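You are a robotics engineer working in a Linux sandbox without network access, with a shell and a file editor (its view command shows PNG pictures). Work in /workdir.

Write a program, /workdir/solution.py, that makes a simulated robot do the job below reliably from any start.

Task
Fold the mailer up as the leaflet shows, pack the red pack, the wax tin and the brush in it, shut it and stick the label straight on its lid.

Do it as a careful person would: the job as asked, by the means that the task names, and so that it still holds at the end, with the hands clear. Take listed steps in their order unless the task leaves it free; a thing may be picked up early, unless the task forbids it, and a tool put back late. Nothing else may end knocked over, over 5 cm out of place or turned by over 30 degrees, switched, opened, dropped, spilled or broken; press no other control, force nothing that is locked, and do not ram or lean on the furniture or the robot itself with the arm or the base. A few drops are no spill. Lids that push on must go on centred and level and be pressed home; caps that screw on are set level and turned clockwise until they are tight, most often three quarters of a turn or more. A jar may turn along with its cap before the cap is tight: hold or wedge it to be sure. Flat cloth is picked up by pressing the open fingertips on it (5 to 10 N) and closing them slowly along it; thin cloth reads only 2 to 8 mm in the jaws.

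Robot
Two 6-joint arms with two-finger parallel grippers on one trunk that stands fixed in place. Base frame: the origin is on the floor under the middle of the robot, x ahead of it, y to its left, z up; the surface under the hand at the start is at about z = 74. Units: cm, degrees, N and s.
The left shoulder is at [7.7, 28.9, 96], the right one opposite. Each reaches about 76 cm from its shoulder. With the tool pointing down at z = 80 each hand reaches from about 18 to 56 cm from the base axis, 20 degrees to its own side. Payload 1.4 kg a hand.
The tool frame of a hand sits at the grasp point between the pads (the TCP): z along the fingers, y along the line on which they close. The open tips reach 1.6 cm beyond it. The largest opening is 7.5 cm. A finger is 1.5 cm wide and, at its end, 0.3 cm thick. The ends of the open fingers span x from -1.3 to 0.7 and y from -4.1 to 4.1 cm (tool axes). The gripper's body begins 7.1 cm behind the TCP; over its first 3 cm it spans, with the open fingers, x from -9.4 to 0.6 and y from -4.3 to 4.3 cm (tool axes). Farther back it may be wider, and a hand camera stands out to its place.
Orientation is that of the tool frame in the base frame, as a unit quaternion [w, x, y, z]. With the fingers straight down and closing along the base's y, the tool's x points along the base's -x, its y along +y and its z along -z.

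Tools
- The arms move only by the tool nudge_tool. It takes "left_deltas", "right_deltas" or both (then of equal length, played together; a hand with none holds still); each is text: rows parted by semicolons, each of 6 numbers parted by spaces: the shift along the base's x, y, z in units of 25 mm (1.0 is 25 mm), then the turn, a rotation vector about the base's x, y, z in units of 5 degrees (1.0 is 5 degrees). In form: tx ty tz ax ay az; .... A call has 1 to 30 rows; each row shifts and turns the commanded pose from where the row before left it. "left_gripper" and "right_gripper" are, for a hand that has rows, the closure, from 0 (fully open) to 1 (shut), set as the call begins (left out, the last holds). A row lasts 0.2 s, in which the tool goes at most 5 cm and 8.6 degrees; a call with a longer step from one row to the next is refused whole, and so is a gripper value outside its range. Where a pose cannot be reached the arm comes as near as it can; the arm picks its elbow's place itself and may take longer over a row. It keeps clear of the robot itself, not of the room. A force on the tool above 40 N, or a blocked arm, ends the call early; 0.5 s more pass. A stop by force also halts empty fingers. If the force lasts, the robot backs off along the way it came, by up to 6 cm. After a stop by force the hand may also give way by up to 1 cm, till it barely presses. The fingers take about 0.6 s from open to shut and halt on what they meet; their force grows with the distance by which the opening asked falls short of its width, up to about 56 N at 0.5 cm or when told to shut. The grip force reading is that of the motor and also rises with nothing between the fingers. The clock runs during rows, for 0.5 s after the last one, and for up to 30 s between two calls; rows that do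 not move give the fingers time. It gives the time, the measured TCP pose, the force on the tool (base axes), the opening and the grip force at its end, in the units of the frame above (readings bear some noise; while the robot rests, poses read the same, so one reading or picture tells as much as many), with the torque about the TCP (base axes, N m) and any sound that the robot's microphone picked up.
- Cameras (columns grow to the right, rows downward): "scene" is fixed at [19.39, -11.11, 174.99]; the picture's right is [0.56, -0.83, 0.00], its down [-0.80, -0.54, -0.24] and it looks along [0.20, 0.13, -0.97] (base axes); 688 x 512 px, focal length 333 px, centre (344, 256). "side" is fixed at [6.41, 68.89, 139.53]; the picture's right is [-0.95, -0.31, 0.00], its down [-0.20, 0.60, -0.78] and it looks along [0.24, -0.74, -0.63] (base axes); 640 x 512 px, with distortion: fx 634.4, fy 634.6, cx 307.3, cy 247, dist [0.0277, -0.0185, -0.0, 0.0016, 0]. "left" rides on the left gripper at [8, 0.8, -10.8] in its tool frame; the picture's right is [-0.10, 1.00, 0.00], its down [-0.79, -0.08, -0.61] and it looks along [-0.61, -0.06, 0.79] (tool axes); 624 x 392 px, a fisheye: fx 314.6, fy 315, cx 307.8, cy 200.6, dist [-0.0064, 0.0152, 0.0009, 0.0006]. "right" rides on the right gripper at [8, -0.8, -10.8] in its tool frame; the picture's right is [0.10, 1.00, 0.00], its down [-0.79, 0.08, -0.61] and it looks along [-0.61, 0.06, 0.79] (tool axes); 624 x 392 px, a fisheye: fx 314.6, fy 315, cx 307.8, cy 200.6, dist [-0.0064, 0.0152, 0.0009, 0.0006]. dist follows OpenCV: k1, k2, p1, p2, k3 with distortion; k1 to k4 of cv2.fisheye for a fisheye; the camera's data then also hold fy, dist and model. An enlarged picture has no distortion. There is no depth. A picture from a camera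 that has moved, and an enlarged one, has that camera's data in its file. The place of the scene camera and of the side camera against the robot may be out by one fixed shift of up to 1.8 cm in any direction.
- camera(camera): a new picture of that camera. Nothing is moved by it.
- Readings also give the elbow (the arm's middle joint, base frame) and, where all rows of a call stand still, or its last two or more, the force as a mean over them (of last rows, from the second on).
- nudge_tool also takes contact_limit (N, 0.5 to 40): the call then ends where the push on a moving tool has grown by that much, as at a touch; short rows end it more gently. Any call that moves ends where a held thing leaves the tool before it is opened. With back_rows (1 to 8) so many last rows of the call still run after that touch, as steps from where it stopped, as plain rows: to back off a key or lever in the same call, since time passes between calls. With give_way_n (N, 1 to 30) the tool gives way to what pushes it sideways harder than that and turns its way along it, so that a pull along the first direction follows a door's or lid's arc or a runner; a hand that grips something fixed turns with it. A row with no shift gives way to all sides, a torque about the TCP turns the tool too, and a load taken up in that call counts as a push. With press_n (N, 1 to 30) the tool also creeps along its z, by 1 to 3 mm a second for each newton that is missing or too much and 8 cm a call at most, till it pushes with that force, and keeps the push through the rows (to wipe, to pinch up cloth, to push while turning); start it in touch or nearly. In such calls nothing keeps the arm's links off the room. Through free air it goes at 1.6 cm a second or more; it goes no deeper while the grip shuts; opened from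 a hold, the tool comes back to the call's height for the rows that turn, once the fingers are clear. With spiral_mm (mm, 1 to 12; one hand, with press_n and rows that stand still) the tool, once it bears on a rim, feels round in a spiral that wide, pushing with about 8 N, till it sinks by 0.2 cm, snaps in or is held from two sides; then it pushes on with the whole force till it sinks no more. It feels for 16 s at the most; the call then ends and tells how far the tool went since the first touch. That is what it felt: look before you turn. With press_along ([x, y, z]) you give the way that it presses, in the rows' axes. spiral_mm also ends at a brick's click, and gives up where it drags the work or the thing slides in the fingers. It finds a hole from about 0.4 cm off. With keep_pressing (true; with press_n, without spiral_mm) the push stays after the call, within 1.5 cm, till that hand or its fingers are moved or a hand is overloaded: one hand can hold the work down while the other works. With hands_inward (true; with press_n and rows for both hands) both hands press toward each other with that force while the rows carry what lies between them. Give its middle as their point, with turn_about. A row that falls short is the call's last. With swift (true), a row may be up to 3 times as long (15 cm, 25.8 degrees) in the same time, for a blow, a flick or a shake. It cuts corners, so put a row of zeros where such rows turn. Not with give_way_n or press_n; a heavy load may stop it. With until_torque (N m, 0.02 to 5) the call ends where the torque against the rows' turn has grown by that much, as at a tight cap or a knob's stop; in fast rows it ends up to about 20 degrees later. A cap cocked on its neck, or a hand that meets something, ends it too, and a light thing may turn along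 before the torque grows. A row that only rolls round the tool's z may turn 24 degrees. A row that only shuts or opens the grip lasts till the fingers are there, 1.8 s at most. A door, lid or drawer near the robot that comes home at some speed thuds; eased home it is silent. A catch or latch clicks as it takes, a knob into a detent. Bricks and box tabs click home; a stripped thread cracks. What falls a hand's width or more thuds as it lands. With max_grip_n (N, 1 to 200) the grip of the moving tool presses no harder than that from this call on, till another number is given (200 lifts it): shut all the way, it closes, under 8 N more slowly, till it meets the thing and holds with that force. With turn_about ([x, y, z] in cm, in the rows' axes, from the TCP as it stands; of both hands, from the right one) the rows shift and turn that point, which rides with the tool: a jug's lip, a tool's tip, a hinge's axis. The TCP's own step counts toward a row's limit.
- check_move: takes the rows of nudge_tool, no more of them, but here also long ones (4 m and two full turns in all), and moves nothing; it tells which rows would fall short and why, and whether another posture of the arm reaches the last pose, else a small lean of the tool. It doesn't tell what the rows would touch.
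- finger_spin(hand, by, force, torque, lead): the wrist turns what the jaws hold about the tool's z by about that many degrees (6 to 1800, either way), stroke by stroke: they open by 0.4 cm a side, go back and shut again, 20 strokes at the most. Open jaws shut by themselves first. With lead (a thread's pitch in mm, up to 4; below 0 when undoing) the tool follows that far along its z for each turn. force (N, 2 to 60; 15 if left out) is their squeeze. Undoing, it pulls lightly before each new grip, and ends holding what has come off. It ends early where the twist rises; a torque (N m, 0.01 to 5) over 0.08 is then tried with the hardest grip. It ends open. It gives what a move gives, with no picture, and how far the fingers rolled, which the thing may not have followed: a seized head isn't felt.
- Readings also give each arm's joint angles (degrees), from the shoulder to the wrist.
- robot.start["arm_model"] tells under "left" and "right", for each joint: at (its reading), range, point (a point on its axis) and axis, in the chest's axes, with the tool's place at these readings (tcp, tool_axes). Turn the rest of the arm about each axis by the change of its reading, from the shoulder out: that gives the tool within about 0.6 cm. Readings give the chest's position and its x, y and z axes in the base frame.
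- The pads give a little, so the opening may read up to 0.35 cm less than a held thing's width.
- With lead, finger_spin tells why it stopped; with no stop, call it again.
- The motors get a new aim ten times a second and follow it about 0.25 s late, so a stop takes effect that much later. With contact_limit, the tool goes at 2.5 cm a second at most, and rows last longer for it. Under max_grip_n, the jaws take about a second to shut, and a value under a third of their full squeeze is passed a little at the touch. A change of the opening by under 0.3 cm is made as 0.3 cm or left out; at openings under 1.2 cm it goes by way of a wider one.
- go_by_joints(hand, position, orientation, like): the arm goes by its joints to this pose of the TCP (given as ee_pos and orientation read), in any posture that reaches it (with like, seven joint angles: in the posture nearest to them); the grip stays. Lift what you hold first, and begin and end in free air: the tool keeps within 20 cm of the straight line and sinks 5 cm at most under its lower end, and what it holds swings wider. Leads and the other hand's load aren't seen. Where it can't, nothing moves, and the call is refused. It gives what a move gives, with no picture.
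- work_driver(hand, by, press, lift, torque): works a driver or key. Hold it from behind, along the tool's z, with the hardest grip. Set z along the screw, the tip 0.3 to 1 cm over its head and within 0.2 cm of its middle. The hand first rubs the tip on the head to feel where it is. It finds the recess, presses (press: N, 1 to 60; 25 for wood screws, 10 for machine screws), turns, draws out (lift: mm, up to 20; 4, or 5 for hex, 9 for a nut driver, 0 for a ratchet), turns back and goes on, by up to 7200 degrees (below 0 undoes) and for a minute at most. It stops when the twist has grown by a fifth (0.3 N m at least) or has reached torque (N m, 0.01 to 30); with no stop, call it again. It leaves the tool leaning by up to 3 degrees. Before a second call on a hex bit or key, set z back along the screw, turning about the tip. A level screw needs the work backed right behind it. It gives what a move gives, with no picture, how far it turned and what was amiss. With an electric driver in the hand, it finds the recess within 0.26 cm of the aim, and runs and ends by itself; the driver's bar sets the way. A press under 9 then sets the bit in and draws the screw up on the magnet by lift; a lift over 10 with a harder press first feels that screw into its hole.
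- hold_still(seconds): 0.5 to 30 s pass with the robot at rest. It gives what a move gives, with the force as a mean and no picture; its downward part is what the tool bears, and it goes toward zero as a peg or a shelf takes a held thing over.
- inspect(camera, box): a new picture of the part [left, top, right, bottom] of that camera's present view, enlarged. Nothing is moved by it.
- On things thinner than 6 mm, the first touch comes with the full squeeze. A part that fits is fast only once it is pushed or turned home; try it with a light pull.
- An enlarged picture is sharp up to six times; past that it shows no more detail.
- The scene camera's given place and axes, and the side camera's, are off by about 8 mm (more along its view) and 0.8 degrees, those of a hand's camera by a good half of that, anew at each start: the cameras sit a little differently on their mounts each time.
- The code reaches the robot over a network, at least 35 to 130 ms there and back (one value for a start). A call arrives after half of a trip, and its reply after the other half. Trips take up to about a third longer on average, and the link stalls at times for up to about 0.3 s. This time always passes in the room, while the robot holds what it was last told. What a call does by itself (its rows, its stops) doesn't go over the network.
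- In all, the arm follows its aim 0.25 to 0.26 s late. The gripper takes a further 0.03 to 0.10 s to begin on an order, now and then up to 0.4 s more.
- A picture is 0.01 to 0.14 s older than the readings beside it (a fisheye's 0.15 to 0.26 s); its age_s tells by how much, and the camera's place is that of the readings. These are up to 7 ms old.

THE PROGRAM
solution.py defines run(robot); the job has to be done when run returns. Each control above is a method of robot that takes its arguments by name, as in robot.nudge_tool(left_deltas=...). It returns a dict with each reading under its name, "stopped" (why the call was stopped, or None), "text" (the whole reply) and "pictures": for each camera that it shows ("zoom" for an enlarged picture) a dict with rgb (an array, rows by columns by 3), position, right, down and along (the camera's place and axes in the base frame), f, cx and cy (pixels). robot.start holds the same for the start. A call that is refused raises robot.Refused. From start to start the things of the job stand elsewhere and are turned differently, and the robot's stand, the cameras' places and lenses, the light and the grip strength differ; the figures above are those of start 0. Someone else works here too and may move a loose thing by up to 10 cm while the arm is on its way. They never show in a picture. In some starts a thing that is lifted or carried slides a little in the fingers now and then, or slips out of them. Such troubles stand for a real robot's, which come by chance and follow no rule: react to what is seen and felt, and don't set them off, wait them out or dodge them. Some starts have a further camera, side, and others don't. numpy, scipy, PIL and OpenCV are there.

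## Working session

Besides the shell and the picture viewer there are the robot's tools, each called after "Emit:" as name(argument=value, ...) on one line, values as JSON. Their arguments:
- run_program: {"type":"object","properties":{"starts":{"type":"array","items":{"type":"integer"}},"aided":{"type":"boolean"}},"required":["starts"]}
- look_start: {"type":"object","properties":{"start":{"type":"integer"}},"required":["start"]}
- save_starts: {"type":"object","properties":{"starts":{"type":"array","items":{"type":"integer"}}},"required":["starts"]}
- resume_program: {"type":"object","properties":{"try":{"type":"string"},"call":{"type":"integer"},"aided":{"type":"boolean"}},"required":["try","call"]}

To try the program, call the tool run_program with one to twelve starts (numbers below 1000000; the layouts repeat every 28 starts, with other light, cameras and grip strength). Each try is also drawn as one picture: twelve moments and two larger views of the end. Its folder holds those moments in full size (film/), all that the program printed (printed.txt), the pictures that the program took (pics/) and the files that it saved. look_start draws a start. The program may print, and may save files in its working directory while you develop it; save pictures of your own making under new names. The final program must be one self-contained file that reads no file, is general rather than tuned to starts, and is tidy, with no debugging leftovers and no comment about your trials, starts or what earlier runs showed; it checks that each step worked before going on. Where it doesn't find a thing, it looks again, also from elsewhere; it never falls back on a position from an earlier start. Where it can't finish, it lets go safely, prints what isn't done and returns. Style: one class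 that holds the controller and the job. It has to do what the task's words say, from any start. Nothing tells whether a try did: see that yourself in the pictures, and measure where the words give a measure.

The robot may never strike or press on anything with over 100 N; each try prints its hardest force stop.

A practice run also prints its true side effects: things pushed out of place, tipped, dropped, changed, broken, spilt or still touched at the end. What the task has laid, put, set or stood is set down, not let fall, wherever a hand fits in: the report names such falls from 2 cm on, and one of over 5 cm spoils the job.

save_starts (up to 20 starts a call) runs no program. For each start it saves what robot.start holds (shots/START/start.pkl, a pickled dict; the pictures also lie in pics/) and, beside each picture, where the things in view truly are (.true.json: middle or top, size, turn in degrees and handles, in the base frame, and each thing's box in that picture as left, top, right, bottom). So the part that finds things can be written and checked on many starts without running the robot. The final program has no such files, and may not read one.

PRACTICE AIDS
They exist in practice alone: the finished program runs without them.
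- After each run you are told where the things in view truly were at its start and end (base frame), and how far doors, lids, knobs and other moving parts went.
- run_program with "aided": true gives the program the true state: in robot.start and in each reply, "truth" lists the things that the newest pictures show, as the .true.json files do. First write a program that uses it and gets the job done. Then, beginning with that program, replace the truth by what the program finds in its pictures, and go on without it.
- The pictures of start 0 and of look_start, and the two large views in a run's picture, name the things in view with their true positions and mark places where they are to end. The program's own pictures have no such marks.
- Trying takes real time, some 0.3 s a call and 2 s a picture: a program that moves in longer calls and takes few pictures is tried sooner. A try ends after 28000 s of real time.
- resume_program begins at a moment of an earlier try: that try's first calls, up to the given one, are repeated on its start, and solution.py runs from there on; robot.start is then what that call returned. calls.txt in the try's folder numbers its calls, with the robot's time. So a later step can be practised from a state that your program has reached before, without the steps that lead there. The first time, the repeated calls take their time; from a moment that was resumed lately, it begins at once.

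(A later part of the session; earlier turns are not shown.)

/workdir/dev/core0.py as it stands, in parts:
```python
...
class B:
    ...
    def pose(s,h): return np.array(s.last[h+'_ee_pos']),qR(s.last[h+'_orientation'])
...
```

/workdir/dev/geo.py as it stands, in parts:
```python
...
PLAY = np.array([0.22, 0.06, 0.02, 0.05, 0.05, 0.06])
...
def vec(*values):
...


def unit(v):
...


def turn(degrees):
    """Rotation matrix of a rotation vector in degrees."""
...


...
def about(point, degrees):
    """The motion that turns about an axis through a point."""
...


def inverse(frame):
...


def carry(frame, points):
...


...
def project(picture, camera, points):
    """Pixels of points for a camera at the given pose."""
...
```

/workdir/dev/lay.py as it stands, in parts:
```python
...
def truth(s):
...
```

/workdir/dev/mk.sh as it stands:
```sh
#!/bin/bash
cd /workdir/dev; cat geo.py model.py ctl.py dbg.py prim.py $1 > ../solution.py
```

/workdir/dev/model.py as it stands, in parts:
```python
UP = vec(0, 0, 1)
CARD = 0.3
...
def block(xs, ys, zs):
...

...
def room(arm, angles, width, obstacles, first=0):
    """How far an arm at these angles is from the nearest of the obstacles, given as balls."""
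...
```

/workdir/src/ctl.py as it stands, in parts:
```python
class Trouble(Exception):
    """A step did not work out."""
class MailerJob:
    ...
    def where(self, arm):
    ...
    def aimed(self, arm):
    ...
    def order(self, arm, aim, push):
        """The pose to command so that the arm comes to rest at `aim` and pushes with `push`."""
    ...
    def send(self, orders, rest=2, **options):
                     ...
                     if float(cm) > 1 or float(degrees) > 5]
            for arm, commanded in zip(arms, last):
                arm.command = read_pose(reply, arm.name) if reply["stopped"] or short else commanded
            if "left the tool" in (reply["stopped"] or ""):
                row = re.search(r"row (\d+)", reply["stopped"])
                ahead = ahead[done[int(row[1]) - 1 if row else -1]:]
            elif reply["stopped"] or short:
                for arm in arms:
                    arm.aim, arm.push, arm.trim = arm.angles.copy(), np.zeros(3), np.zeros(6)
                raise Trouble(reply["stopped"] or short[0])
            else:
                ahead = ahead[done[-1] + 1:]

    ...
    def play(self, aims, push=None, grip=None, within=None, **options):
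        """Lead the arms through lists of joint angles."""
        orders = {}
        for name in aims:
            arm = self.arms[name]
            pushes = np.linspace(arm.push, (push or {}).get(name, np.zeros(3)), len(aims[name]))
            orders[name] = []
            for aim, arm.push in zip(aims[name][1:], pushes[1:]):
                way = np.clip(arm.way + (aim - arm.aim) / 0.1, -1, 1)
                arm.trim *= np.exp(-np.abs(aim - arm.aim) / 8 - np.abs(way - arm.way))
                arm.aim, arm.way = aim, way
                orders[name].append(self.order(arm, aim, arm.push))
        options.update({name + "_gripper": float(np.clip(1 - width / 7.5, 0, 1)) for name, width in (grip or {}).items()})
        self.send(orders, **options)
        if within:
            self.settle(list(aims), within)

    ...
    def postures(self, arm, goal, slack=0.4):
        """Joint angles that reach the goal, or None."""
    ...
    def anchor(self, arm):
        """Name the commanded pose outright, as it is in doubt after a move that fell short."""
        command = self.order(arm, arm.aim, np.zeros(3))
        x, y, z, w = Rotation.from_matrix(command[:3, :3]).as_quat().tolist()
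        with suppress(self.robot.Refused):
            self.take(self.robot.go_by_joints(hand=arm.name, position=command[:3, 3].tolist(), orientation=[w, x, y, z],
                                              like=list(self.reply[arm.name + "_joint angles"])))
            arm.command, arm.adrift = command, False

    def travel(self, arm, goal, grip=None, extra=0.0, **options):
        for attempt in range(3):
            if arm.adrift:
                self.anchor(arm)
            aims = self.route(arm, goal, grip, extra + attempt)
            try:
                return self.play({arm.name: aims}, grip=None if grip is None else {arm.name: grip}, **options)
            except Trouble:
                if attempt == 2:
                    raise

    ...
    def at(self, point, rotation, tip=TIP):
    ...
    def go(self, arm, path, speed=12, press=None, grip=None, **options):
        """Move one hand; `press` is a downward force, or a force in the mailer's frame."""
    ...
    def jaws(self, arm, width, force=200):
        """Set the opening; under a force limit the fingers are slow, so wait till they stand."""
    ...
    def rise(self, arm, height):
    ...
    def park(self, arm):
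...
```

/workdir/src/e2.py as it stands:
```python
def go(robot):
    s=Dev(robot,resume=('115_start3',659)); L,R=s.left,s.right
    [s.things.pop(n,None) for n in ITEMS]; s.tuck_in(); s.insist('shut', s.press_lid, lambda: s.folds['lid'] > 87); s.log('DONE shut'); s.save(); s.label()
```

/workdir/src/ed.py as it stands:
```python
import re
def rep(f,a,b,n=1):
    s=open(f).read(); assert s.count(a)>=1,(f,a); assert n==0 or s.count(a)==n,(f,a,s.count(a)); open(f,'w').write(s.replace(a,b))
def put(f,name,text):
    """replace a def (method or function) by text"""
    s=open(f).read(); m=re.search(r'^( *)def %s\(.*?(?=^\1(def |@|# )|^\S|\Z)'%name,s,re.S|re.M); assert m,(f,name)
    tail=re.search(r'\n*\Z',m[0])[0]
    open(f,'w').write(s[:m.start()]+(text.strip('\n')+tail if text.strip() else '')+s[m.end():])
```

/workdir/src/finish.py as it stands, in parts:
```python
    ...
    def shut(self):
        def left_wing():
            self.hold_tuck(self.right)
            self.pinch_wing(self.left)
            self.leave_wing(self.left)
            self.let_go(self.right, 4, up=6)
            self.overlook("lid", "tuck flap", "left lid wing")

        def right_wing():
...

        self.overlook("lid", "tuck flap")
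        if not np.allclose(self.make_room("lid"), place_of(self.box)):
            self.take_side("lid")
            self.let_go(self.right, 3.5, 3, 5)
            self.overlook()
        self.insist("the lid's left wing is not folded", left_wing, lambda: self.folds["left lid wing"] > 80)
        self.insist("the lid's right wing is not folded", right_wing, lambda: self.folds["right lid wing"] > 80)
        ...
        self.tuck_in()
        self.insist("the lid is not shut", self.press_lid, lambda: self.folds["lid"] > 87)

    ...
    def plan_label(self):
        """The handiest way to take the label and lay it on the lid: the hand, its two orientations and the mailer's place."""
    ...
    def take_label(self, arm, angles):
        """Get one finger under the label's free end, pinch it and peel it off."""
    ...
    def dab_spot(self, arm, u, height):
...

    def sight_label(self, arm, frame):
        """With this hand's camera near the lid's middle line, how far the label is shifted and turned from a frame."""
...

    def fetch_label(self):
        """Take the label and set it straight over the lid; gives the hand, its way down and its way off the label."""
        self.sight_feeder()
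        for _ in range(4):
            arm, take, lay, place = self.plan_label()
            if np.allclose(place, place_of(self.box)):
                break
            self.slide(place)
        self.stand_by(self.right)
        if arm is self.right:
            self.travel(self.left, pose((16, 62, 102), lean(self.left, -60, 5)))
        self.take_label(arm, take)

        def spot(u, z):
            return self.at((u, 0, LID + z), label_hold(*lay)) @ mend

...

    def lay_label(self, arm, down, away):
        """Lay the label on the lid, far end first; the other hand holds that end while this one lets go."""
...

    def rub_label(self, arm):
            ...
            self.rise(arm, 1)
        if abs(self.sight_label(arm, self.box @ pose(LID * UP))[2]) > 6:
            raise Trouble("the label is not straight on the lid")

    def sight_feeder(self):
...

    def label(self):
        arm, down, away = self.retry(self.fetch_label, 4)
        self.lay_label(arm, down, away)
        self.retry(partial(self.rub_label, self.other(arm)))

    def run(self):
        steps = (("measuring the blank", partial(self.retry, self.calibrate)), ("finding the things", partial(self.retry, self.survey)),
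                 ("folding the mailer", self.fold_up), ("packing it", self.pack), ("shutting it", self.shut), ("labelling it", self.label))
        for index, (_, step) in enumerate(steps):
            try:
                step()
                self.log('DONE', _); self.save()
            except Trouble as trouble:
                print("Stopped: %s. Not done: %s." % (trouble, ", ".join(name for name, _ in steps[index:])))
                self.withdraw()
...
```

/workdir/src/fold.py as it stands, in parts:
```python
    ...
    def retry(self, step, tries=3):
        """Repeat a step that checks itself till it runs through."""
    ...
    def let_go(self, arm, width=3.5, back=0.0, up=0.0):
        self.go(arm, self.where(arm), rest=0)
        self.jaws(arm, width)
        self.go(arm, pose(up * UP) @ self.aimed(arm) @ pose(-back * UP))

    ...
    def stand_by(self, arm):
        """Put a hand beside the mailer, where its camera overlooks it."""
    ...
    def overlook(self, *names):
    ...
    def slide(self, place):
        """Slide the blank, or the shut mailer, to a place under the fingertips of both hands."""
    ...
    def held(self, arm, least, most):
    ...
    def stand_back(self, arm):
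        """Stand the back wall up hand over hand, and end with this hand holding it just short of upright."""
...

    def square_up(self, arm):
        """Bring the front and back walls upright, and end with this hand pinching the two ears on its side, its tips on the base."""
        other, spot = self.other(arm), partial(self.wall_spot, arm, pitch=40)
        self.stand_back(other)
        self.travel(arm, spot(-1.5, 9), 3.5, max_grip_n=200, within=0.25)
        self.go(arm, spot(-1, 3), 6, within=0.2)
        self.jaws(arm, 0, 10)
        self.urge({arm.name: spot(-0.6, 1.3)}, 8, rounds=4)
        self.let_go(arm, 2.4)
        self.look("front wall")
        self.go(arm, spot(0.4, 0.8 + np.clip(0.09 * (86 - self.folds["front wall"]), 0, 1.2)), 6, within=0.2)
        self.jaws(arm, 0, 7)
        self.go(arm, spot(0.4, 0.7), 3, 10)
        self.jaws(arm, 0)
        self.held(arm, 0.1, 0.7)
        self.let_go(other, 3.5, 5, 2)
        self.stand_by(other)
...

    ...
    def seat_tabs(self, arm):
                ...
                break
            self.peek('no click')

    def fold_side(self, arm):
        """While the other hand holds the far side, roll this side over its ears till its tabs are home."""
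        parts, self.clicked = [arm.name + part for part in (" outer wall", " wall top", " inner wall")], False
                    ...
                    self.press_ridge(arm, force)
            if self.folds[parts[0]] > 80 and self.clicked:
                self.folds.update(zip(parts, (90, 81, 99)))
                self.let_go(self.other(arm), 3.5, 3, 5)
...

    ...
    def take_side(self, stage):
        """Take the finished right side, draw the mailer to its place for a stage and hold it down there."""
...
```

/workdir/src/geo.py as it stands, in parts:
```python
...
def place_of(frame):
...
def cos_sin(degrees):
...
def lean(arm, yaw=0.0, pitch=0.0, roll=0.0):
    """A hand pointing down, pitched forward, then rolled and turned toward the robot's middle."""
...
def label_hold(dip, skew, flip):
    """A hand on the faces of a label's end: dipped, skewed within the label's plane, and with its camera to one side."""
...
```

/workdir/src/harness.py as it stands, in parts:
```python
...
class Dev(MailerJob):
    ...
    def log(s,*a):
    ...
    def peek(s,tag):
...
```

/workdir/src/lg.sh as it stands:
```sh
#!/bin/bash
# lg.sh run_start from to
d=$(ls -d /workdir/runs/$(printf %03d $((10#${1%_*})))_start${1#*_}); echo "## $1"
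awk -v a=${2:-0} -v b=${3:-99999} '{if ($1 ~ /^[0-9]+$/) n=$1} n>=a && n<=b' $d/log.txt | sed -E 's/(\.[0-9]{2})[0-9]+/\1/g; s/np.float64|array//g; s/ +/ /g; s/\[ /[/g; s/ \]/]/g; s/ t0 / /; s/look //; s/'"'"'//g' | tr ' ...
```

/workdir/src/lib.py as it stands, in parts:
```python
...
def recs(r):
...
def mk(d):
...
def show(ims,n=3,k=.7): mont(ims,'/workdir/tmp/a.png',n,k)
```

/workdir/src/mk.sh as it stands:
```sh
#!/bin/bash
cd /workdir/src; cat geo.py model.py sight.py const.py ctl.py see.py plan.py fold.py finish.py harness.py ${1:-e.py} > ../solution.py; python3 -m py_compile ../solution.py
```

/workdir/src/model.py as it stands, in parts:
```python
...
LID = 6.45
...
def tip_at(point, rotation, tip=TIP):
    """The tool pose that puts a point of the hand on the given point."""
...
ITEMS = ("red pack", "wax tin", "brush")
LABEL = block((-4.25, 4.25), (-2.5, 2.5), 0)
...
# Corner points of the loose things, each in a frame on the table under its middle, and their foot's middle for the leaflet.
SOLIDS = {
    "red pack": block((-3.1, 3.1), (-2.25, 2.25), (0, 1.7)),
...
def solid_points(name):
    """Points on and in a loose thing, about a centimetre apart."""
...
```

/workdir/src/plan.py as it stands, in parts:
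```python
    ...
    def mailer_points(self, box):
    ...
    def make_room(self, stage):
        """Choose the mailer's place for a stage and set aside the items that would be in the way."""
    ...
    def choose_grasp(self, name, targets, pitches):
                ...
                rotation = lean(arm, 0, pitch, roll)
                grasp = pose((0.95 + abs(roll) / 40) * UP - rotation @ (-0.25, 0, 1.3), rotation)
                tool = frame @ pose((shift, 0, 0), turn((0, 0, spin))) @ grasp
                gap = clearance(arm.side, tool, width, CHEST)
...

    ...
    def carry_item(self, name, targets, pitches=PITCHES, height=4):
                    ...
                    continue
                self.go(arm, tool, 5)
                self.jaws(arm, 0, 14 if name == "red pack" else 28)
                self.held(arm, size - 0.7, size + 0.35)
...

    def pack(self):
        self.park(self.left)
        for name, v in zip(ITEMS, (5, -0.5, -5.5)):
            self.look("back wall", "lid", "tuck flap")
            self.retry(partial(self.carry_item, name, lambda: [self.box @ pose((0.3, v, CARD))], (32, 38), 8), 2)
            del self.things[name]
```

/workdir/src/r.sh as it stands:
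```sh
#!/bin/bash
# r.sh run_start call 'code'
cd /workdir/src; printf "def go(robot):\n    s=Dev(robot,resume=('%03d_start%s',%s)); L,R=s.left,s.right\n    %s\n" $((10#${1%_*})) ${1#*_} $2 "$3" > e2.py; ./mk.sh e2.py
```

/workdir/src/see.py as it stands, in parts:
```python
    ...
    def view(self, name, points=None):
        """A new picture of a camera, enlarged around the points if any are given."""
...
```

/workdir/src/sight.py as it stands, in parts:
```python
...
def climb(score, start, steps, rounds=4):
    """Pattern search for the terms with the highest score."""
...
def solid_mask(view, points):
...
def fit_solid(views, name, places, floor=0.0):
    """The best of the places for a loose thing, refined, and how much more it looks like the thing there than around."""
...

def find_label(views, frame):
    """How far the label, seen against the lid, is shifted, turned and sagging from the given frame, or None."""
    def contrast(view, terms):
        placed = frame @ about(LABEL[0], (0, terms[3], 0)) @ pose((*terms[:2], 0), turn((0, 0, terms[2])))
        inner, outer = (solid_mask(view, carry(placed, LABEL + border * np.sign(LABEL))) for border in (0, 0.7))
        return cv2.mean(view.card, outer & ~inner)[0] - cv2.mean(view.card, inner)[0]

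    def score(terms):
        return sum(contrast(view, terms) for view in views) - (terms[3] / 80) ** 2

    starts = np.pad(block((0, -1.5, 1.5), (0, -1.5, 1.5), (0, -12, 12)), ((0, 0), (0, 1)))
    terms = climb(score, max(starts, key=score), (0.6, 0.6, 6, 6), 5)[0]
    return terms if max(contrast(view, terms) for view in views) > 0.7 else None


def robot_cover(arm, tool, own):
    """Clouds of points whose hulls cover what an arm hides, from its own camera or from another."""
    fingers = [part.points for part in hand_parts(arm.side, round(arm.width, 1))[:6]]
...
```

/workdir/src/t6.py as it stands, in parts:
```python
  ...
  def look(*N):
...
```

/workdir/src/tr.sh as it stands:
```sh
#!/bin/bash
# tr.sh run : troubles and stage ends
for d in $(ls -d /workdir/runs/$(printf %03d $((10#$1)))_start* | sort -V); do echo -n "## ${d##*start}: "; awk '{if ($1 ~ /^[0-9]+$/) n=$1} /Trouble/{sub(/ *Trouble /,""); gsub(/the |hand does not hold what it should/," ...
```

```bash
cd /workdir/src && ./tr.sh 120 | sed -E 's/stopped in row [0-9]+ \((left|right) hand\): force on tool pas+\.\.send/FORCE/g; s/fold_(right|left)_side fold_side //g' | cut -c25-700; sed -n 1,149p sight.py | grep -n "^def " 
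```

```text
NDING|122 wax tin could not be moved make_room|172 wax tin could not be moved make_room|666 FORCE|667 STOP 131.0 117.0 [seat_tabs go move]|709 FORCE|710 STOP 132.0 116.0 [seat_tabs go move]|738 right seat_tabs|738 mailer cannot be made out look|793 mailer cannot be made out look|824 left hand out of reach, approached as far as arm..send|824 STOP 30.0 83.0 [retry fold_right_side arrange slide travel]|992 FORCE|993 STOP 124.0 113.0 [seat_tabs go move]|1021 right seat_tabs|1051 right seat_tabs|
NDING|623 left seat_tabs|658 left seat_tabs|709 FOLDING|778 no clear way for right arm to [ 34. -33. 79.] travel|778 no clear way for right arm to [ 34. -33. 79.] travel|778 no clear way for right arm to [ 34. -33. 79.] travel|778 no clear way for right arm to [ 35. -33. 79.] travel|778 brush could not be moved retry|808 brush could not be moved retry|
NDING|619 FORCE|620 STOP 130.0 109.0 [seat_tabs go move]|700 right side is not locked fold_right_side|739 right arm cannot reach [53. 0. 80.] [33. 74. 25..go|790 mailer cannot be made out look|919 FORCE|920 STOP 125.0 118.0 [seat_tabs go move]|964 right seat_tabs|964 mailer cannot be made out look|
reach [46. 3. 87.] travel|61 MEASURING|84 FINDING|498 FORCE|499 STOP 134.0 115.0 [seat_tabs go move]|557 FORCE|558 STOP 134.0 113.0 [seat_tabs go move]|602 right side is not locked fold_right_side|637 mailer cannot be made out look|637 mailer cannot be made out look|662 left hand out of reach, approached as far as arm..send|662 STOP 23.0 79.0 [fold_right_side square_up stand_back take_ear travel]|743 right seat_tabs|782 right seat_tabs|821 right seat_tabs|869 right seat_tabs|
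NDING|547 left seat_tabs|583 left seat_tabs|619 left seat_tabs|655 left seat_tabs|662 left side is not locked fold_left_side|731 FOLDING|744 right carry_item|755 right carry_item|766 right carry_item|777 right carry_item|788 right carry_item|799 right carry_item|
each [50. 9. 87.] travel| right arm cannot reach [51. 0. 87.] travel|59 MEASURING|82 FINDING|457 FORCE|458 STOP 132.0 112.0 [seat_tabs go move]|539 left seat_tabs|575 left seat_tabs|611 left seat_tabs|647 left seat_tabs|654 left side is not locked fold_left_side|657 left hand out of reach, approached as far as arm..send|657 STOP 43.0 132.0 [withdraw <lambda> let_go go move]|721 FOLDING|786 PACKING|933 lid is not shut insist|
NDING|502 left seat_tabs|538 left seat_tabs|574 left seat_tabs|610 left seat_tabs|617 left side is not locked fold_left_side|620 left hand out of reach, approached as far as arm..send|620 STOP 35.0 138.0 [withdraw <lambda> let_go go move]|669 FORCE|669 STOP 99.0 136.0 [seat_tabs go move]|683 FOLDING|696 right carry_item|707 right carry_item|718 right carry_item|729 right carry_item|
NDING|609 FORCE|610 STOP 125.0 122.0 [seat_tabs go move]|669 left seat_tabs|705 left seat_tabs|741 left seat_tabs|777 left seat_tabs|784 left side is not locked fold_left_side|787 left hand out of reach, approached as far as arm..send|787 STOP 19.0 142.0 [withdraw <lambda> let_go go move]|846 FOLDING|859 right carry_item|870 right carry_item|881 right carry_item|892 right carry_item|
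INDING|469 FOLDING|482 right carry_item|493 right carry_item|504 right carry_item|515 right carry_item|526 right carry_item|537 right carry_item|548 right carry_item|559 right carry_item|559 red pack could not be moved retry|581 right carry_item|592 right carry_item|
 reach [49. 0. 87.] travel|61 MEASURING|84 FINDING|540 FORCE|541 STOP 112.0 133.0 [seat_tabs go move]|665 FORCE|666 STOP 111.0 133.0 [seat_tabs go move]|673 left side is not locked fold_left_side|704 right take_side|721 right take_side|
 left arm to [30. 24. 86.] travel|61 MEASURING|84 FINDING|722 left seat_tabs|757 left seat_tabs|792 left seat_tabs|828 left seat_tabs|835 left side is not locked fold_left_side|838 left hand out of reach, approached as far as arm..send|838 STOP 40.0 128.0 [withdraw <lambda> let_go go move]|896 FOLDING|953 PACKING|1055 SHUTTING|1087 left hand out of reach, approached as far as arm..send|1087 STOP 126.0 27.0 [label retry fetch_label go move]|1090 left hand out of reach, approached as far as arm..send|1090 STOP 126.0 27.0 [withdraw <lambda> let_go go move]|1094 right hand out of reach, approached as far as ar..send|1094 STOP 126.0 25.0 [withdraw <lambda> let_go go move]|
INDING|642 FOLDING|656 no clear way for right arm to [ 38. -38. 84.] travel|748 PACKING|861 SHUTTING|973 LABELLING|
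6:def sample(image, pixels):
10:def fill(image, pixels, value=1):
15:def make_view(picture, camera, hidden=()):
35:def panel_rim(name):
48:def mailer_rims(folds):
52:def mailer_mask(view, pixels):
59:def covered(evidence, mask):
63:def pixel_size(view, point):
67:def mailer_score(views, frame, rims):
74:def find_edges(view, camera, rims, reach):
98:def fit_outline(views, model, spread, reaches=(1.2, 0.8, 0.5, 0.3, 0.25)):
120:def place_camera(view, rims, doubt):
134:def search_mailer(views, places, folds):
144:def fit_mailer(views, places, folds, loose):
```

```bash
cd /workdir/src && grep -n "floor" *.py | cut -c1-140; grep -n "TIP\b\|FINGER_ENDS\|PLAY\b" model.py geo.py | head; grep -n "def lean" -A8 *.py | head -24; grep -n "def label_hold" -A6 *.py; grep -n "def tip_at" -A4 *.py; grep -n "def true_pose" -A12 model.py geo.py
```

```text
sight.py:239:def fit_solid(views, name, places, floor=0.0):
sight.py:241:    body, label = solid_points(name) + UP * floor, carry(LABEL_SEAT, LABEL)
sight.py:255:def find_thing(views, name, allowed, floor=0.0):
sight.py:258:    found = top_view(views, name, size[2] - 0.3 + floor)
sight.py:263:    fits = [fit_solid(views, name, block(*GRID[i, j, :2], np.arange(-90, 90, 20)), floor)
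model.py:6:TIP = vec(-0.25, 0, 1.55)
model.py:7:FINGER_ENDS = np.array([(0.52, -3.9, 1.43), (0.52, 3.9, 1.43)])
model.py:10:def tip_at(point, rotation, tip=TIP):
geo.py:21:PLAY = np.array([0.22, 0.06, 0.02, 0.05, 0.05, 0.06])
geo.py:128:    return stand @ chain(arm, angles + errors[:6] + sag - PLAY * way)[0]
geo.py:70:def lean(arm, yaw=0.0, pitch=0.0, roll=0.0):
geo.py-71-    """A hand pointing down, pitched forward, then rolled and turned toward the robot's middle."""
geo.py-72-    return turn((0, 0, -arm.side * yaw)) @ turn((-arm.side * roll, 0, 0)) @ turn((0, -pitch, 0)) @ np.diag([-1.0, 1, -1])
geo.py-73-
geo.py-74-
geo.py-75-def label_hold(dip, skew, flip):
geo.py-76-    """A hand on the faces of a label's end: dipped, skewed within the label's plane, and with its camera to one side."""
geo.py-77-    return turn((0, dip, 0)) @ turn((0, 0, skew)) @ turn((90 * flip, 0, 0)) @ turn((0, 90, 0))
geo.py-78-
geo.py:75:def label_hold(dip, skew, flip):
geo.py-76-    """A hand on the faces of a label's end: dipped, skewed within the label's plane, and with its camera to one side."""
geo.py-77-    return turn((0, dip, 0)) @ turn((0, 0, skew)) @ turn((90 * flip, 0, 0)) @ turn((0, 90, 0))
geo.py-78-
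geo.py-79-
geo.py-80-def about(point, degrees):
geo.py-81-    """The motion that turns about an axis through a point."""
model.py:10:def tip_at(point, rotation, tip=TIP):
model.py-11-    """The tool pose that puts a point of the hand on the given point."""
model.py-12-    return pose(np.asarray(point, float) - rotation @ tip, rotation)
model.py-13-
model.py-14-
geo.py:122:def true_pose(arm, angles, way, errors=None, load=None):
geo.py-123-    """Where the tool really is at these motor readings, reached in the directions `way`."""
geo.py-124-    errors = arm.errors if errors is None else errors
geo.py-125-    load = weight_torques(arm, angles) if load is None else load
geo.py-126-    sag = np.r_[0, errors[18:22], 0] * (load - vec(0, 11, 5.7, 0.6, 0, 0))
geo.py-127-    stand = pose(errors[12:15]) @ about(vec(35, 0, 80), errors[15:18])
geo.py-128-    return stand @ chain(arm, angles + errors[:6] + sag - PLAY * way)[0]
geo.py-129-
geo.py-130-
geo.py-131-def solve(arm, goal, angles):
geo.py-132-    """Motor angles near the given ones that bring the real tool to the goal, and the miss; the pitch gives way first."""
geo.py-133-    angles, tip = np.array(angles, float), pose(1.5 * UP)
geo.py-134-    scale = vec(1, 1, 1, 0.15, 0.025, 0.15)[:, None] * np.kron(np.eye(2), goal[:3, :3].T)
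```

```bash
cd /workdir/src && ./lg.sh 120_0 86 180 | cut -c1-2500; ./lg.sh 120_4 395 470 | cut -c1-2500
```

```text
## 120_0
86 DONE finding the things|90 there wax tin 0.66 [-0.8 1.5]|94 there wax tin 0.64 [-0.4 1.4]|98 there wax tin 0.66 [-0.6 1.2]|104 there wax tin 0.66 [-0.6 1.5]|108 there wax tin 0.64 [0. 1.4]|112 there wax tin 0.67 [0.1 -1.3]|118 there wax tin 0.66 [-0.6 1.2]|122 there wax tin 0.65 [-0.7 1.4]| Trouble the wax tin could not be moved make_room|133 [30.7 2.1 7.2] |137 there wax tin 0.62 [-0.1 1.4]|141 there wax tin 0.63 [-0.1 1.2]|145 there wax tin 0.6 [-0.4 1.4]|151 there wax tin 0.67 [0.1 -1.3]|157 there wax tin 0.6 [-0.5 1.4]|163 there wax tin 0.63 [-0.1 1.5]|168 there wax tin 0.67 [0.1 -1.2]|172 there wax tin 0.64 [-0.1 1.2]| Trouble the wax tin could not be moved make_room|
## 120_4
396 held right 0.42|405 [42.5 1.3 0.8] RFE=98|411 [42.5 1.3 0.8] |415 level -3.86|415 held left 0.2|421 [41.9 1.5 1.8] BW=43 LBE=88|427 level 41.0|427 held right 0.2|434 [40.3 1.5 1.8] BW=87 RBE=88|434 miss 87 1.57|438 [39.9 1.4 1.8] BW=90|438 miss 88.57 -1.24|454 [39.9 1.4 0.8] LFE=90|458 held left 0.23|465 [39.9 1.4 0.8] LBE=90|
```

```bash
cd /workdir/src && cat > p_.py <<'EOF'
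from ed import *
# 1 desync
rep('ctl.py','''                orders[name].append(self.order(arm, aim, arm.push))
''','''                orders[name].append(self.order(arm, aim, arm.push))
            arm.adrift |= arm.push.any()
''')
rep('ctl.py','''                    arm.aim, arm.push, arm.trim = arm.angles.copy(), np.zeros(3), np.zeros(6)
''','''                    arm.aim, arm.push, arm.trim, arm.adrift = arm.angles.copy(), np.zeros(3), np.zeros(6), True
''')
rep('ctl.py','as it is in doubt after a move that fell short."""','as it is in doubt after a push or a move that fell short."""')
rep('ctl.py','''    def travel(self''','''    def relax(self, arm):
        """End a push, and leave the hand where it is."""
        arm.aim, arm.push, arm.adrift = arm.angles - PLAY * arm.way, np.zeros(3), True
        self.anchor(arm)
        if arm.adrift:
            self.go(arm, self.aimed(arm), rest=0)

    def travel(self''')
rep('ctl.py','''            if arm.adrift:
                self.anchor(arm)
            aims''','''            if arm.adrift or np.linalg.norm((self.where(arm) - self.aimed(arm))[:3, 3]) > 1.3:
                self.anchor(arm)
            aims''')
rep('ctl.py','''            arm.command, arm.adrift = command, False''','''            arm.command, arm.push, arm.adrift = command, np.zeros(3), False''')
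rep('fold.py','''        self.go(arm, self.where(arm), rest=0)
        self.jaws(arm, width)''','''        self.relax(arm)
        self.jaws(arm, width)''')
# 2 seat_tabs
rep('fold.py','''            self.peek('no click')
''','''            self.peek('no click')
            self.relax(arm)
            self.jaws(arm, arm.width + 0.7)
''')
rep('fold.py','''        for _ in range(4):
            with suppress(Trouble):
                if self.folds[parts[0]] < 40:''','''        standing = 0
        for _ in range(4):
            with suppress(Trouble):
                if self.folds[parts[0]] < 40:''')
rep('fold.py','''            if self.folds[parts[0]] > 80 and self.clicked:
''','''            standing += self.folds[parts[0]] > 84
            if self.folds[parts[0]] > 80 and (self.clicked or standing > 2):
''')
# 3 square_up
put('fold.py','square_up','''
    def square_up(self, arm):
        """Bring the back wall upright, and end with this hand holding it by its ear, the fingertips on the base."""
        other, spot = self.other(arm), partial(self.wall_spot, arm, pitch=42)
        self.stand_back(other)
        self.travel(arm, spot(1, 9), 3.5, max_grip_n=200, within=0.25)
        self.go(arm, spot(2.4, 1.1), 6, within=0.2)
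        self.go(arm, spot(2.4, 0.7), 3, 10, 1.5)
        self.jaws(arm, 0)
        self.held(arm, 0.1, 0.7)
        self.let_go(other, 3.5, 5, 2)
        self.stand_by(other)
        self.look("front wall")
        if not 83.5 < self.folds["back wall"] < 91.3:
            raise Trouble("the back wall is not upright")
''')
# 4 items
rep('sight.py','def fit_solid(views, name, places, floor=0.0):','def fit_solid(views, name, places):')
rep('sight.py','solid_points(name) + UP * floor,','np.maximum(solid_points(name), (-99, -99, TIN_RIM if name == "wax tin" else 0)),')
rep('sight.py','allowed, floor=0.0):','allowed):')
rep('sight.py',' - 0.3 + floor)',' - 0.3)')
rep('sight.py','np.arange(-90, 90, 20)), floor)','np.arange(-90, 90, 20)))')
rep('model.py','SOLIDS = {','TIN_RIM = 1.0\nSOLIDS = {')
rep('plan.py','''                grasp = pose((0.95 + abs(roll) / 40) * UP - rotation @ (-0.25, 0, 1.3), rotation)
''','''                grasp = tip_at((0, 0, 0), rotation, (-0.25, 0, 1.1))
                grasp[2, 3] += 0.1 - carry(grasp, block((-1, 0.5), (-width / 2, width / 2), 1.6))[:, 2].min()
''')
rep('plan.py','''                self.go(arm, tool, 5)
''','''                self.go(arm, pose(0.4 * UP) @ tool, 5, rest=0)
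                self.go(arm, pose(-0.3 * UP) @ tool, 3, 3)
                self.log('table', (self.where(arm) - tool)[:3, 3].round(1))
                self.relax(arm)
''')
put('plan.py','pack','''
    def pack(self):
        if not np.allclose(self.make_room("lid"), place_of(self.box)):
            self.retry(partial(self.take_side, "lid"))
            self.let_go(self.right, 3.5, 3, 5)
            self.overlook()
        self.park(self.left)
        for name, v in zip(ITEMS, (5, -0.5, -5.5)):
            self.look("lid")
            self.retry(partial(self.carry_item, name, lambda: [self.box @ pose((0.3, v, CARD))], (32, 38), 8), 2)
            del self.things[name]
''')
rep('finish.py','''        if not np.allclose(self.make_room("lid"), place_of(self.box)):
            self.take_side("lid")
            self.let_go(self.right, 3.5, 3, 5)
            self.overlook()
''','')
# 5 lid
rep('finish.py','lambda: self.folds["lid"] > 87)','lambda: self.folds["lid"] + self.folds["back wall"] > 173)')
EOF
python3 p_.py; ./lg.sh 120_6 880 940 | cut -c1-1500; ./lg.sh 120_19 861 980 | cut -c1-2500; ./lg.sh 120_14 1055 1100 | cut -c1-1500
```

```text
## 120_6
880 [41. -6. 2.2] t1 TF=104 TF?95/104|893 [40.5 -6.8 -0.8] L=91 RLW=103 TF=88|903 [40.5 -6.7 -0.8] |913 [40.5 -6.7 -0.8] |923 [40.5 -6.7 -0.8] |933 [40.5 -6.7 -1.8] | Trouble the lid is not shut insist|
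## 120_19
861 [41.6 -4.3 -1.] L=91 RLW=103 TF=88|861 DONE shutting it|863 label plan left -1 -15 40 40 [42. -5. -24.]|873 slid [42. -5.66 -24.]|878 [43.1 -5.8 -18.] LIW=88 LWT=92 RIW=86 RWT=94|878 label plan left -1 -15 40 40 [43.11 -5.81 -18.]|888 under 4.0 0.0 [43.1 -5.8 -18.] |892 pinched 0.03 0.0 [43.1 -5.8 -18.] |897 peeled 0.03 0.0 [43.1 -5.8 -18.] |901 [43.1 -5.8 -18.] |906 sight -8.0 [505. 97. 341. 58. 484. 185. 350. 134.] [28. 64. 24. 84. 84. -31.]|908 label [1.2 0.22 4.5 11.25]|910 air -106.0 0.03 0.0 [43.1 -5.8 -18.] |915 sight -9.0 [505. 98. 341. 58. 483. 186. 349. 135.] [28. 64. 24. 84. 84. -31.]|917 label [-1.5 -0.53 -12.38 -1.5]|919 air -111.0 0.03 0.0 [43.1 -5.8 -18.] |924 sight -9.0 [505. 98. 341. 59. 484. 186. 349. 135.] [28. 64. 24. 84. 84. -31.]|926 label [0.38 0.15 9. 6.75]|928 air -102.0 0.03 0.0 [43.1 -5.8 -18.] |942 left it 1.43 0.0 [43.1 -5.8 -18.] |949 [43.1 -5.8 -18.] |971 sight -8.0 [351. -13. 237. 71. 387. 49. 285. 121.] [24. 62. 30. 84. 72. -9.]|973 label [-0.82 0.67 0. 0.]|973 DONE labelling it|
## 120_14
1055 [41.4 -5.2 -0.5] L=91 RLW=103 TF=88|1055 DONE shutting it|1057 label plan left 1 -30 68 40 [41.24 -5.36 -1.54]|1066 under 4.03 1.82 [41.4 -5.2 -0.5] |1070 pinched 0.04 1.82 [41.4 -5.2 -0.5] |1075 peeled 0.04 1.82 [41.4 -5.2 -0.5] |1079 [41.4 -5.2 -0.5] |1082 SHORT arm can row 11 (row 11: the arm would meet the other arm; short by 0.5 cm and 1.0 degrees)|1082 sight -4.0 [553. 151. 401. 77. 500. 247. 373. 160.] [44. 73. 17. 84. 107. -56.]|1084 label [-1.35 0. -1.5 4.5]|1086 air -92.0 0.04 0.0 [41.4 -5.2 -0.5] |1087 SHORT e arm can row 1 (row 1: the arm would meet the other arm; short by 1.4 cm and 1.0 degrees)| Trouble left hand out of reach, approached as far as the arm can row 1 (row 1: the arm would meet the other send|1087 STOP 126.0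 27.0 [label, retry, fetch_label, go, move]|1088 SHORT e arm can row 1 (row 1: the arm would meet the other arm; short by 0.9 cm and 1.0 degrees)|1090 SHORT e arm can row 1 (row 1: the arm would meet the other arm; short by 2.4 cm and 1.0 degrees)| Trouble left hand out of reach, approached as far as the arm can row 1 (row 1: the arm would meet the other send|1090 STOP 126.0 27.0 [withdraw, <lambda>, let_go, go, move]|1094 SHORT row 3 (row 3: joint 4 at its end (1 is at the shoulder); short by 1.1 cm and 2.0 degrees)| Trouble right hand out of reach, approached as far as the arm can row 3 (row 3: joint 4 at its end (1 is at send|1094 STOP 126.0 25.0 [withdraw, <lambda>, let_go, go, move]|
```

```bash
cd /workdir/src && ./mk.sh && cat lib.py v2.py; cat > t15.py <<'EOF'
from lib import *
import sys
EOF
python3 v2.py 120_19 3 0.7 907 908 916 917 925 926
```

```text
import pickle,sys,time,glob
for f in('geo','model','sight','const'): exec(open(f'/workdir/src/{f}.py').read())
sys.path.append('/workdir/dev'); from u import mont
np.set_printoptions(precision=2,suppress=True,linewidth=200)
def rundir(r): 
    a=str(r).split('_'); return sorted(glob.glob('/workdir/runs/%s_start%s'%('*' if a[0]=='l' else '%03d'%int(a[0]),a[1] if a[1:] else '*')))[-1]
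def recs(r):
    f=open(rundir(r)+'/views.pkl','rb'); o=[]
    while f.peek(1): o.append(pickle.load(f))
    return o
def mk(d):
    p=dict(d['picture']); p['rgb']=cv2.imdecode(p['rgb'],1)[...,::-1].copy(); v=make_view(p,d['camera'])
    v.seen*=np.unpackbits(d['seen'])[:v.card.size].reshape(v.card.shape); v.card*=np.maximum(v.seen,(v.card>0)&(v.red>.45)); v.d=d; return v
def draw(v,box=None,folds=None,ev=False):
    d=v.d; im=v.picture['rgb'].copy() if ev is False else np.repeat((np.clip(v.card if ev is True else ev,-1,1)*127+128).astype(np.uint8)[...,None],3,2)
    box=d['box'] if box is None else box
    if box is not None:
        for q in project(v.picture,v.camera,carry(box,mailer_rims(d['folds'] if folds is None else folds)[:,0])): cv2.circle(im,tuple(np.clip(q,-9,999).round().astype(int)),1,(255,0,255))
    cv2.putText(im,'%d %s'%(d['n'],d['name']),(5,25),0,.9,(255,255,0),2); return im
def show(ims,n=3,k=.7): mont(ims,'/workdir/tmp/a.png',n,k)
# v2.py run cols scale n n n ...
from lib import *
a=sys.argv[1:]; ims=[]
for d in recs(a[0]):
    if str(d['n']) in a[3:]:
        im=mk(d).picture['rgb'].copy(); im=(255*(im/255.)**.7).astype(np.uint8); cv2.putText(im,'%d %s'%(d['n'],d['name']),(5,25),0,.9,(255,255,0),2); ims.append(im)
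show(ims,int(a[1]),float(a[2]))
```

View /workdir/tmp/a.png

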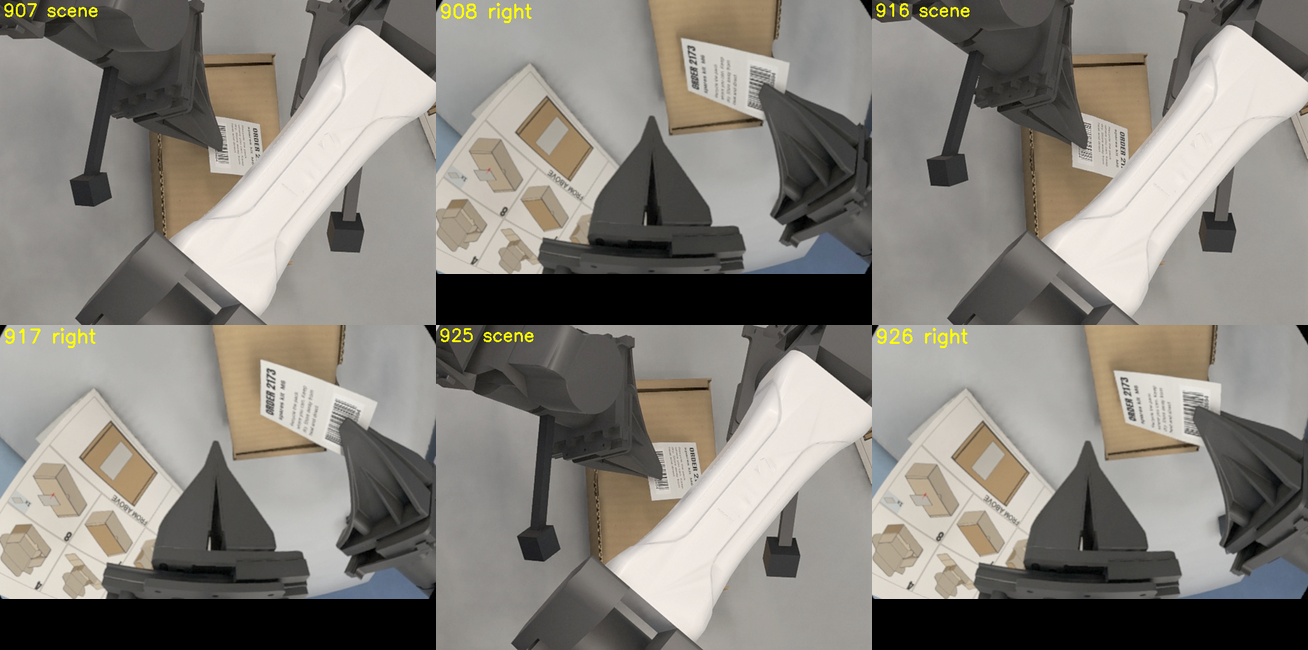

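```bash
cd /workdir/src && grep -l "peeled" ../runs/1[01]*/log.txt ../runs/12*/log.txt | while read f; do echo $f $(grep -A1 "peeled" $f | cut -c1-40 | tr '\n' ' ') $(grep "label plan" $f | tail -1); done; cat > t15.py <<'EOF'
from lib import *
ims=[]
for r,n,dip in (('120_19',901,40),('120_14',1079,40)):
    V=[mk(d) for d in recs(r) if n-3<d['n']<=n]; d=V[0].d
    box=[e for e in recs(r) if e['n']>n][0]['box']
    frame=box@pose((4.25,0,LID+5),turn((0,dip,0)))@pose((-4.25,0,0))
    for vs in ([V[0]],[V[2]],[V[0],V[2]]):
        m=find_label(vs,frame); print(r,[v.d['name'] for v in vs],m)
    for v in (V[0],V[2]):
        im=v.picture['rgb'].copy(); cv2.polylines(im,[project(v.picture,v.camera,carry(frame,LABEL[[0,1,3,2]])).round().astype(np.int32)],True,(255,0,0)); ims.append(im)
    print(V[2].d['truth']['label'],V[2].d['truth']['mailer']['yaw'])
show(ims,2,.8)
EOF
python3 t15.py
```

```text
../runs/119_start3/log.txt 757 peeled 0.03 1.78 [42.3 -5.1 1.8] t0 764 look [42.1 -5.1 1.8] t0 s0.83 743 label plan left 1 0 50 40 [42.46 -5.17 2.06]
../runs/120_start14/log.txt 1075 peeled 0.04 1.82 [41.4 -5.2 -0.5] t 1079 look [41.4 -5.2 -0.5] t0 -- 1151 peeled 0.04 0.0 [ 42.6 -4.3 -19.5] 1155 look [ 42.6 -4.3 -19.5] t0 1136 label plan left -1 0 50 40 [ 42.48 -4.54 -19.44]
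../runs/120_start19/log.txt 897 peeled 0.03 0.0 [ 43.1 -5.8 -18. ] 901 look [ 43.1 -5.8 -18. ] t0 878 label plan left -1 -15 40 40 [ 43.11 -5.81 -18. ]
120_19 ['scene'] [0.64 0.   3.   4.5 ]
120_19 ['right'] None
120_19 ['scene', 'right'] [0.64 0.   3.   4.5 ]
{'name': 'label', 'centre': [44.6, -6.4, 88.6], 'size': [5.0, 8.5, 0.0], 'yaw': -106.0, 'tilt': 45, 'foot_top_z': [85.6, 91.6]} -108.0
120_14 ['scene'] [-1.88  0.45 -1.5   3.  ]
120_14 ['right'] None
120_14 ['scene', 'right'] [-0.3   0.04 -5.25  9.75]
{'name': 'label', 'centre': [41.3, -5.3, 88.9], 'size': [5.0, 8.5, 0.0], 'yaw': -93.0, 'tilt': 45, 'foot_top_z': [85.9, 91.9]} -91.0
```

View /workdir/tmp/a.png

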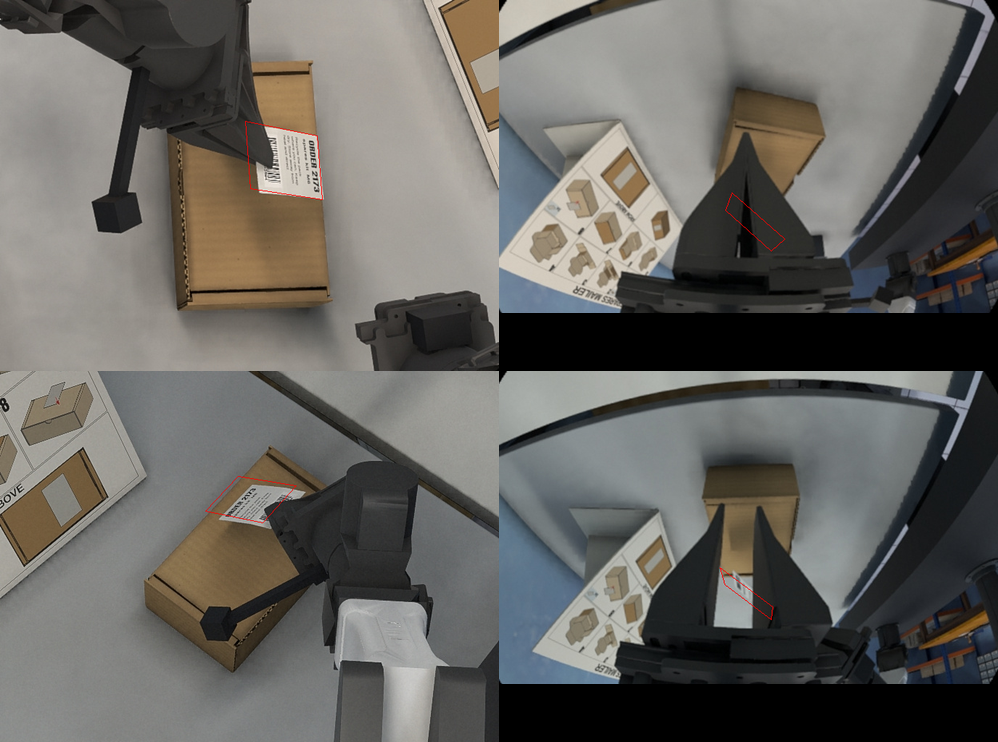

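```bash
cd /workdir/src && cat > p_.py <<'EOF'
from ed import *
put('sight.py','find_label','''
def find_label(views, frame):
    """The pose of the label, seen against the lid near the given frame, or None."""
    def placed(terms):
        return frame @ about(LABEL[0], (0, terms[3], 0)) @ pose((*terms[:2], 0), turn((0, 0, terms[2])))

    def contrast(view, terms):
        inner, outer = (solid_mask(view, carry(placed(terms), LABEL + border * np.sign(LABEL))) for border in (0, 0.7))
        return cv2.mean(view.card, outer & ~inner)[0] - cv2.mean(view.card, inner)[0]

    def score(terms):
        return sum(contrast(view, terms) for view in views) - (terms[3] / 80) ** 2

    starts = np.pad(block((0, -1.5, 1.5), (0, -1.5, 1.5), (0, -12, 12)), ((0, 0), (0, 1)))
    terms = climb(score, max(starts, key=score), (0.6, 0.6, 6, 6), 5)[0]
    return placed(terms) if any(contrast(view, terms) > 0.7 for view in views) else None
''')
put('finish.py','sight_label','''
    def sight_label(self, arm):
        """With this hand's camera over the lid, find the label's place on it, or None."""
        lens, frame, obstacles, options = vec(8, 0, -10.8), self.box @ pose(LID * UP), self.obstacles(arm), []
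        for aside, angles in product((0, 4, 8, 14), block((50, 75, 100, 125), (-25, -15, -5, 5), (0, 15, -15))):
            goal = self.at((0, arm.side * aside, LID + 19), lean(arm, *angles), lens)
            options.append((np.arccos(unit(carry(inverse(goal), frame[:3, 3]) - lens) @ vec(-0.3, 0, 0.95)) + aside / 30, goal))
        for _, goal in sorted(options, key=lambda option: option[0]):
            angles = self.postures(arm, goal, 0.1)
            if angles is not None and room(arm, angles, 1, obstacles) > 1.3:
                self.travel(arm, goal, 0, max_grip_n=200)
                break
        seen = find_label([self.view(name, self.mailer_points(self.box)) for name in (*self.cameras[:-2], arm.name)], frame)
        return None if seen is None else place_of(inverse(frame) @ seen)
''')
put('finish.py','fetch_label','''
    def fetch_label(self):
        """Set the mailer right for the label and peel that off; gives the hand and its orientation over the lid."""
        self.sight_feeder()
        for _ in range(4):
            arm, take, lay, place = self.plan_label()
            if np.allclose(place, place_of(self.box)):
                break
            self.slide(place)
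        self.stand_by(self.right)
        if arm is self.right:
            self.travel(self.left, pose((16, 62, 102), lean(self.left, -60, 5)))
        self.take_label(arm, take)
        return arm, lay
''')
put('finish.py','lay_label','''
    def lay_label(self, arm, dip, skew, flip):
        """Set the label straight over the lid and lay it down, far end first; the other hand holds that end while this one lets go."""
        other, shift = self.other(arm), vec(0.6, 0, 0)
        arc = [vec(4.25, 0) + 7.3 * cos_sin(180 - angle) for angle in np.linspace(dip, 6, 5)]

        def spot(u, z):
            return self.at(shift + (u, 0, LID + z), label_hold(dip, skew, flip))

        self.travel(arm, spot(*arc[0] + (0, 5)), extra=2)
        with suppress(Trouble):
            self.look()
        for _ in range(3):
            self.go(arm, spot(*arc[0] + (0, 2.4)), 4, within=0.15)
            frame = self.box @ pose(shift + (4.25, 0, LID + 2.4), turn((0, dip, 0))) @ pose((-4.25, 0, 0))
            seen = find_label([self.view(name, self.mailer_points(self.box)) for name in self.cameras[:-2]], frame)
            if seen is None:
                break
            twist = place_of(inverse(frame) @ seen)[2]
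            self.log('air', twist, carry(inverse(self.box) @ seen, (4.25, 0, 0)), self.truth.get('label'), place_of(self.box))
            if abs(twist) < 4.5:
                shift += np.clip((4.25, 0, 0) - carry(inverse(self.box) @ seen, (4.25, 0, 0)), (-1, -2, 0), (1, 2, 0))
                break
            skew -= 0.7 * twist
        with suppress(Trouble):
            self.go(arm, spot(*arc[0] + (0, 2)), 4, within=0.15)
            self.go(arm, [spot(*point) for point in arc], 3)
            self.travel(other, self.dab_spot(other, 3.1, 3), 0, max_grip_n=200, within=0.2)
            self.go(other, self.dab_spot(other, 3.1, 0), 3, 6)
        self.jaws(arm, 1.4)
        with suppress(Trouble):
            self.go(arm, [spot(-4, 1.4), spot(-5.2, 1.8), spot(-6, 2.5)], 2)
            self.go(arm, spot(-8, 3.2), 2)
        self.peek('left it')
        self.stand_by(arm)
        self.rise(other, 3)
''')
rep('finish.py','''        if abs(self.sight_label(arm, self.box @ pose(LID * UP))[2]) > 6:
            raise Trouble("the label is not straight on the lid")
''','''        return self.sight_label(arm)
''')
put('finish.py','label','''
    def label(self):
        def step():
            arm, angles = self.fetch_label()
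            self.lay_label(arm, *angles)
            place = self.retry(partial(self.rub_label, self.other(arm)))
            self.log('label', place, self.truth.get('label'), place_of(self.box))
            if place is None:
                raise Trouble("the label is not on the lid")
            return place

        if abs(self.retry(step, 4)[2]) > 6:
            raise Trouble("the label is not straight on the lid")
''')
EOF
python3 p_.py; ./mk.sh; grep -n "def place_of" -A3 *.py; cat t6.py | head -30
```

```text
geo.py:62:def place_of(frame):
geo.py-63-    return vec(frame[0, 3], frame[1, 3], heading_of(frame[:, 0]))
geo.py-64-
geo.py-65-
from dry import *
import dry
sys.path.append('/workdir/dev'); from lay import truth
fr=lambda t:on_table(*t['centre'][:2],t['yaw']+90)
print(np.allclose(label_hold(40,-15,-1),turn((0,40,0))@turn((0,0,-15))@turn((-90,0,0))@turn((0,-90,0))@np.diag([-1.,1,-1])))
def mk(n,fast):
    s=Dry(n,fast); T=truth(n);  s.box=fr(T['mailer']); s.things={k:fr(T[k]) for k in ITEMS if k in T}; s.things['label feeder']=fr(T['label'])@pose((4,0,0)); s.things['leaflet']=on_table(61,0,15); s.bare=GRID[...,0]>20; return s
if sys.argv[1]=='l':
  for n in range(28):
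    s=mk(n,True); s.box=on_table(39,-3,0); s.log=lambda *a:print(n,a[1][0],*a[2:6],a[6][2],end=' | ')
    try: s.plan_label()
    except Trouble: print(n,'NONE',end=' | ')
else:
  s=mk(int(sys.argv[1]),False)
  s.view=lambda *a:None; s.sight_feeder=lambda:1; s.truth={}; s.log=lambda *a:print(*a,end=" ") if a[0]=="sight" else 0; s.seat_tabs=lambda a:setattr(s,"clicked",True); s.scan=lambda a:[]; dry.find_thing=lambda v,n,a:s.things[n]; dry.find_label=lambda *a:np.zeros(3); dry.fit_solid=lambda v,n,p:(s.things[n],1)
  def look(*N):
    for n in N:
        if 'ear' in n or n=='front wall': s.folds[n]=min(s.folds[n]+40,90)
        if n=="tuck flap" and s.folds["lid"]>40 and len(N)>1: s.folds[n]=50
    if s.folds['back wall']<70: s.folds['back wall']=min(s.folds['back wall'],max(s.tops+[0])*.43 if s.tops and not N else 99)
    print(*N,place_of(s.box).round(),round(s.j3),round(s.gap,1),*np.round(s.tops),end=' | '); s.reset()
  s.look=look; s.park(s.left); s.park(s.right)
  try:
    for f in (s.fold_up,s.pack,s.shut,s.label): f(); print(f.__name__,time.process_time())
  except Trouble as e:
    print('\n',e,[f.name for f in traceback.extract_tb(e.__traceback__)])
    for a in s.arms.values():
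        ob=s.obstacles(a); T=s.aimed(a); g=hand_gaps(a.side,T,7.5,ob[:,:3])-ob[:,3]; print(a.aim.round(),T[:3,3],room(a,a.aim,7.5,ob),g.min(),ob[g.argmin()])
```

```bash
cd /workdir/src && ./r.sh 120_4 405 'Dev.MAXT=99; s.retry(s.fold_right_side,4); s.retry(s.fold_left_side); s.pack(); s.shut(); s.label(); s.park(L); s.park(R)'
```

```text
(no output)
```

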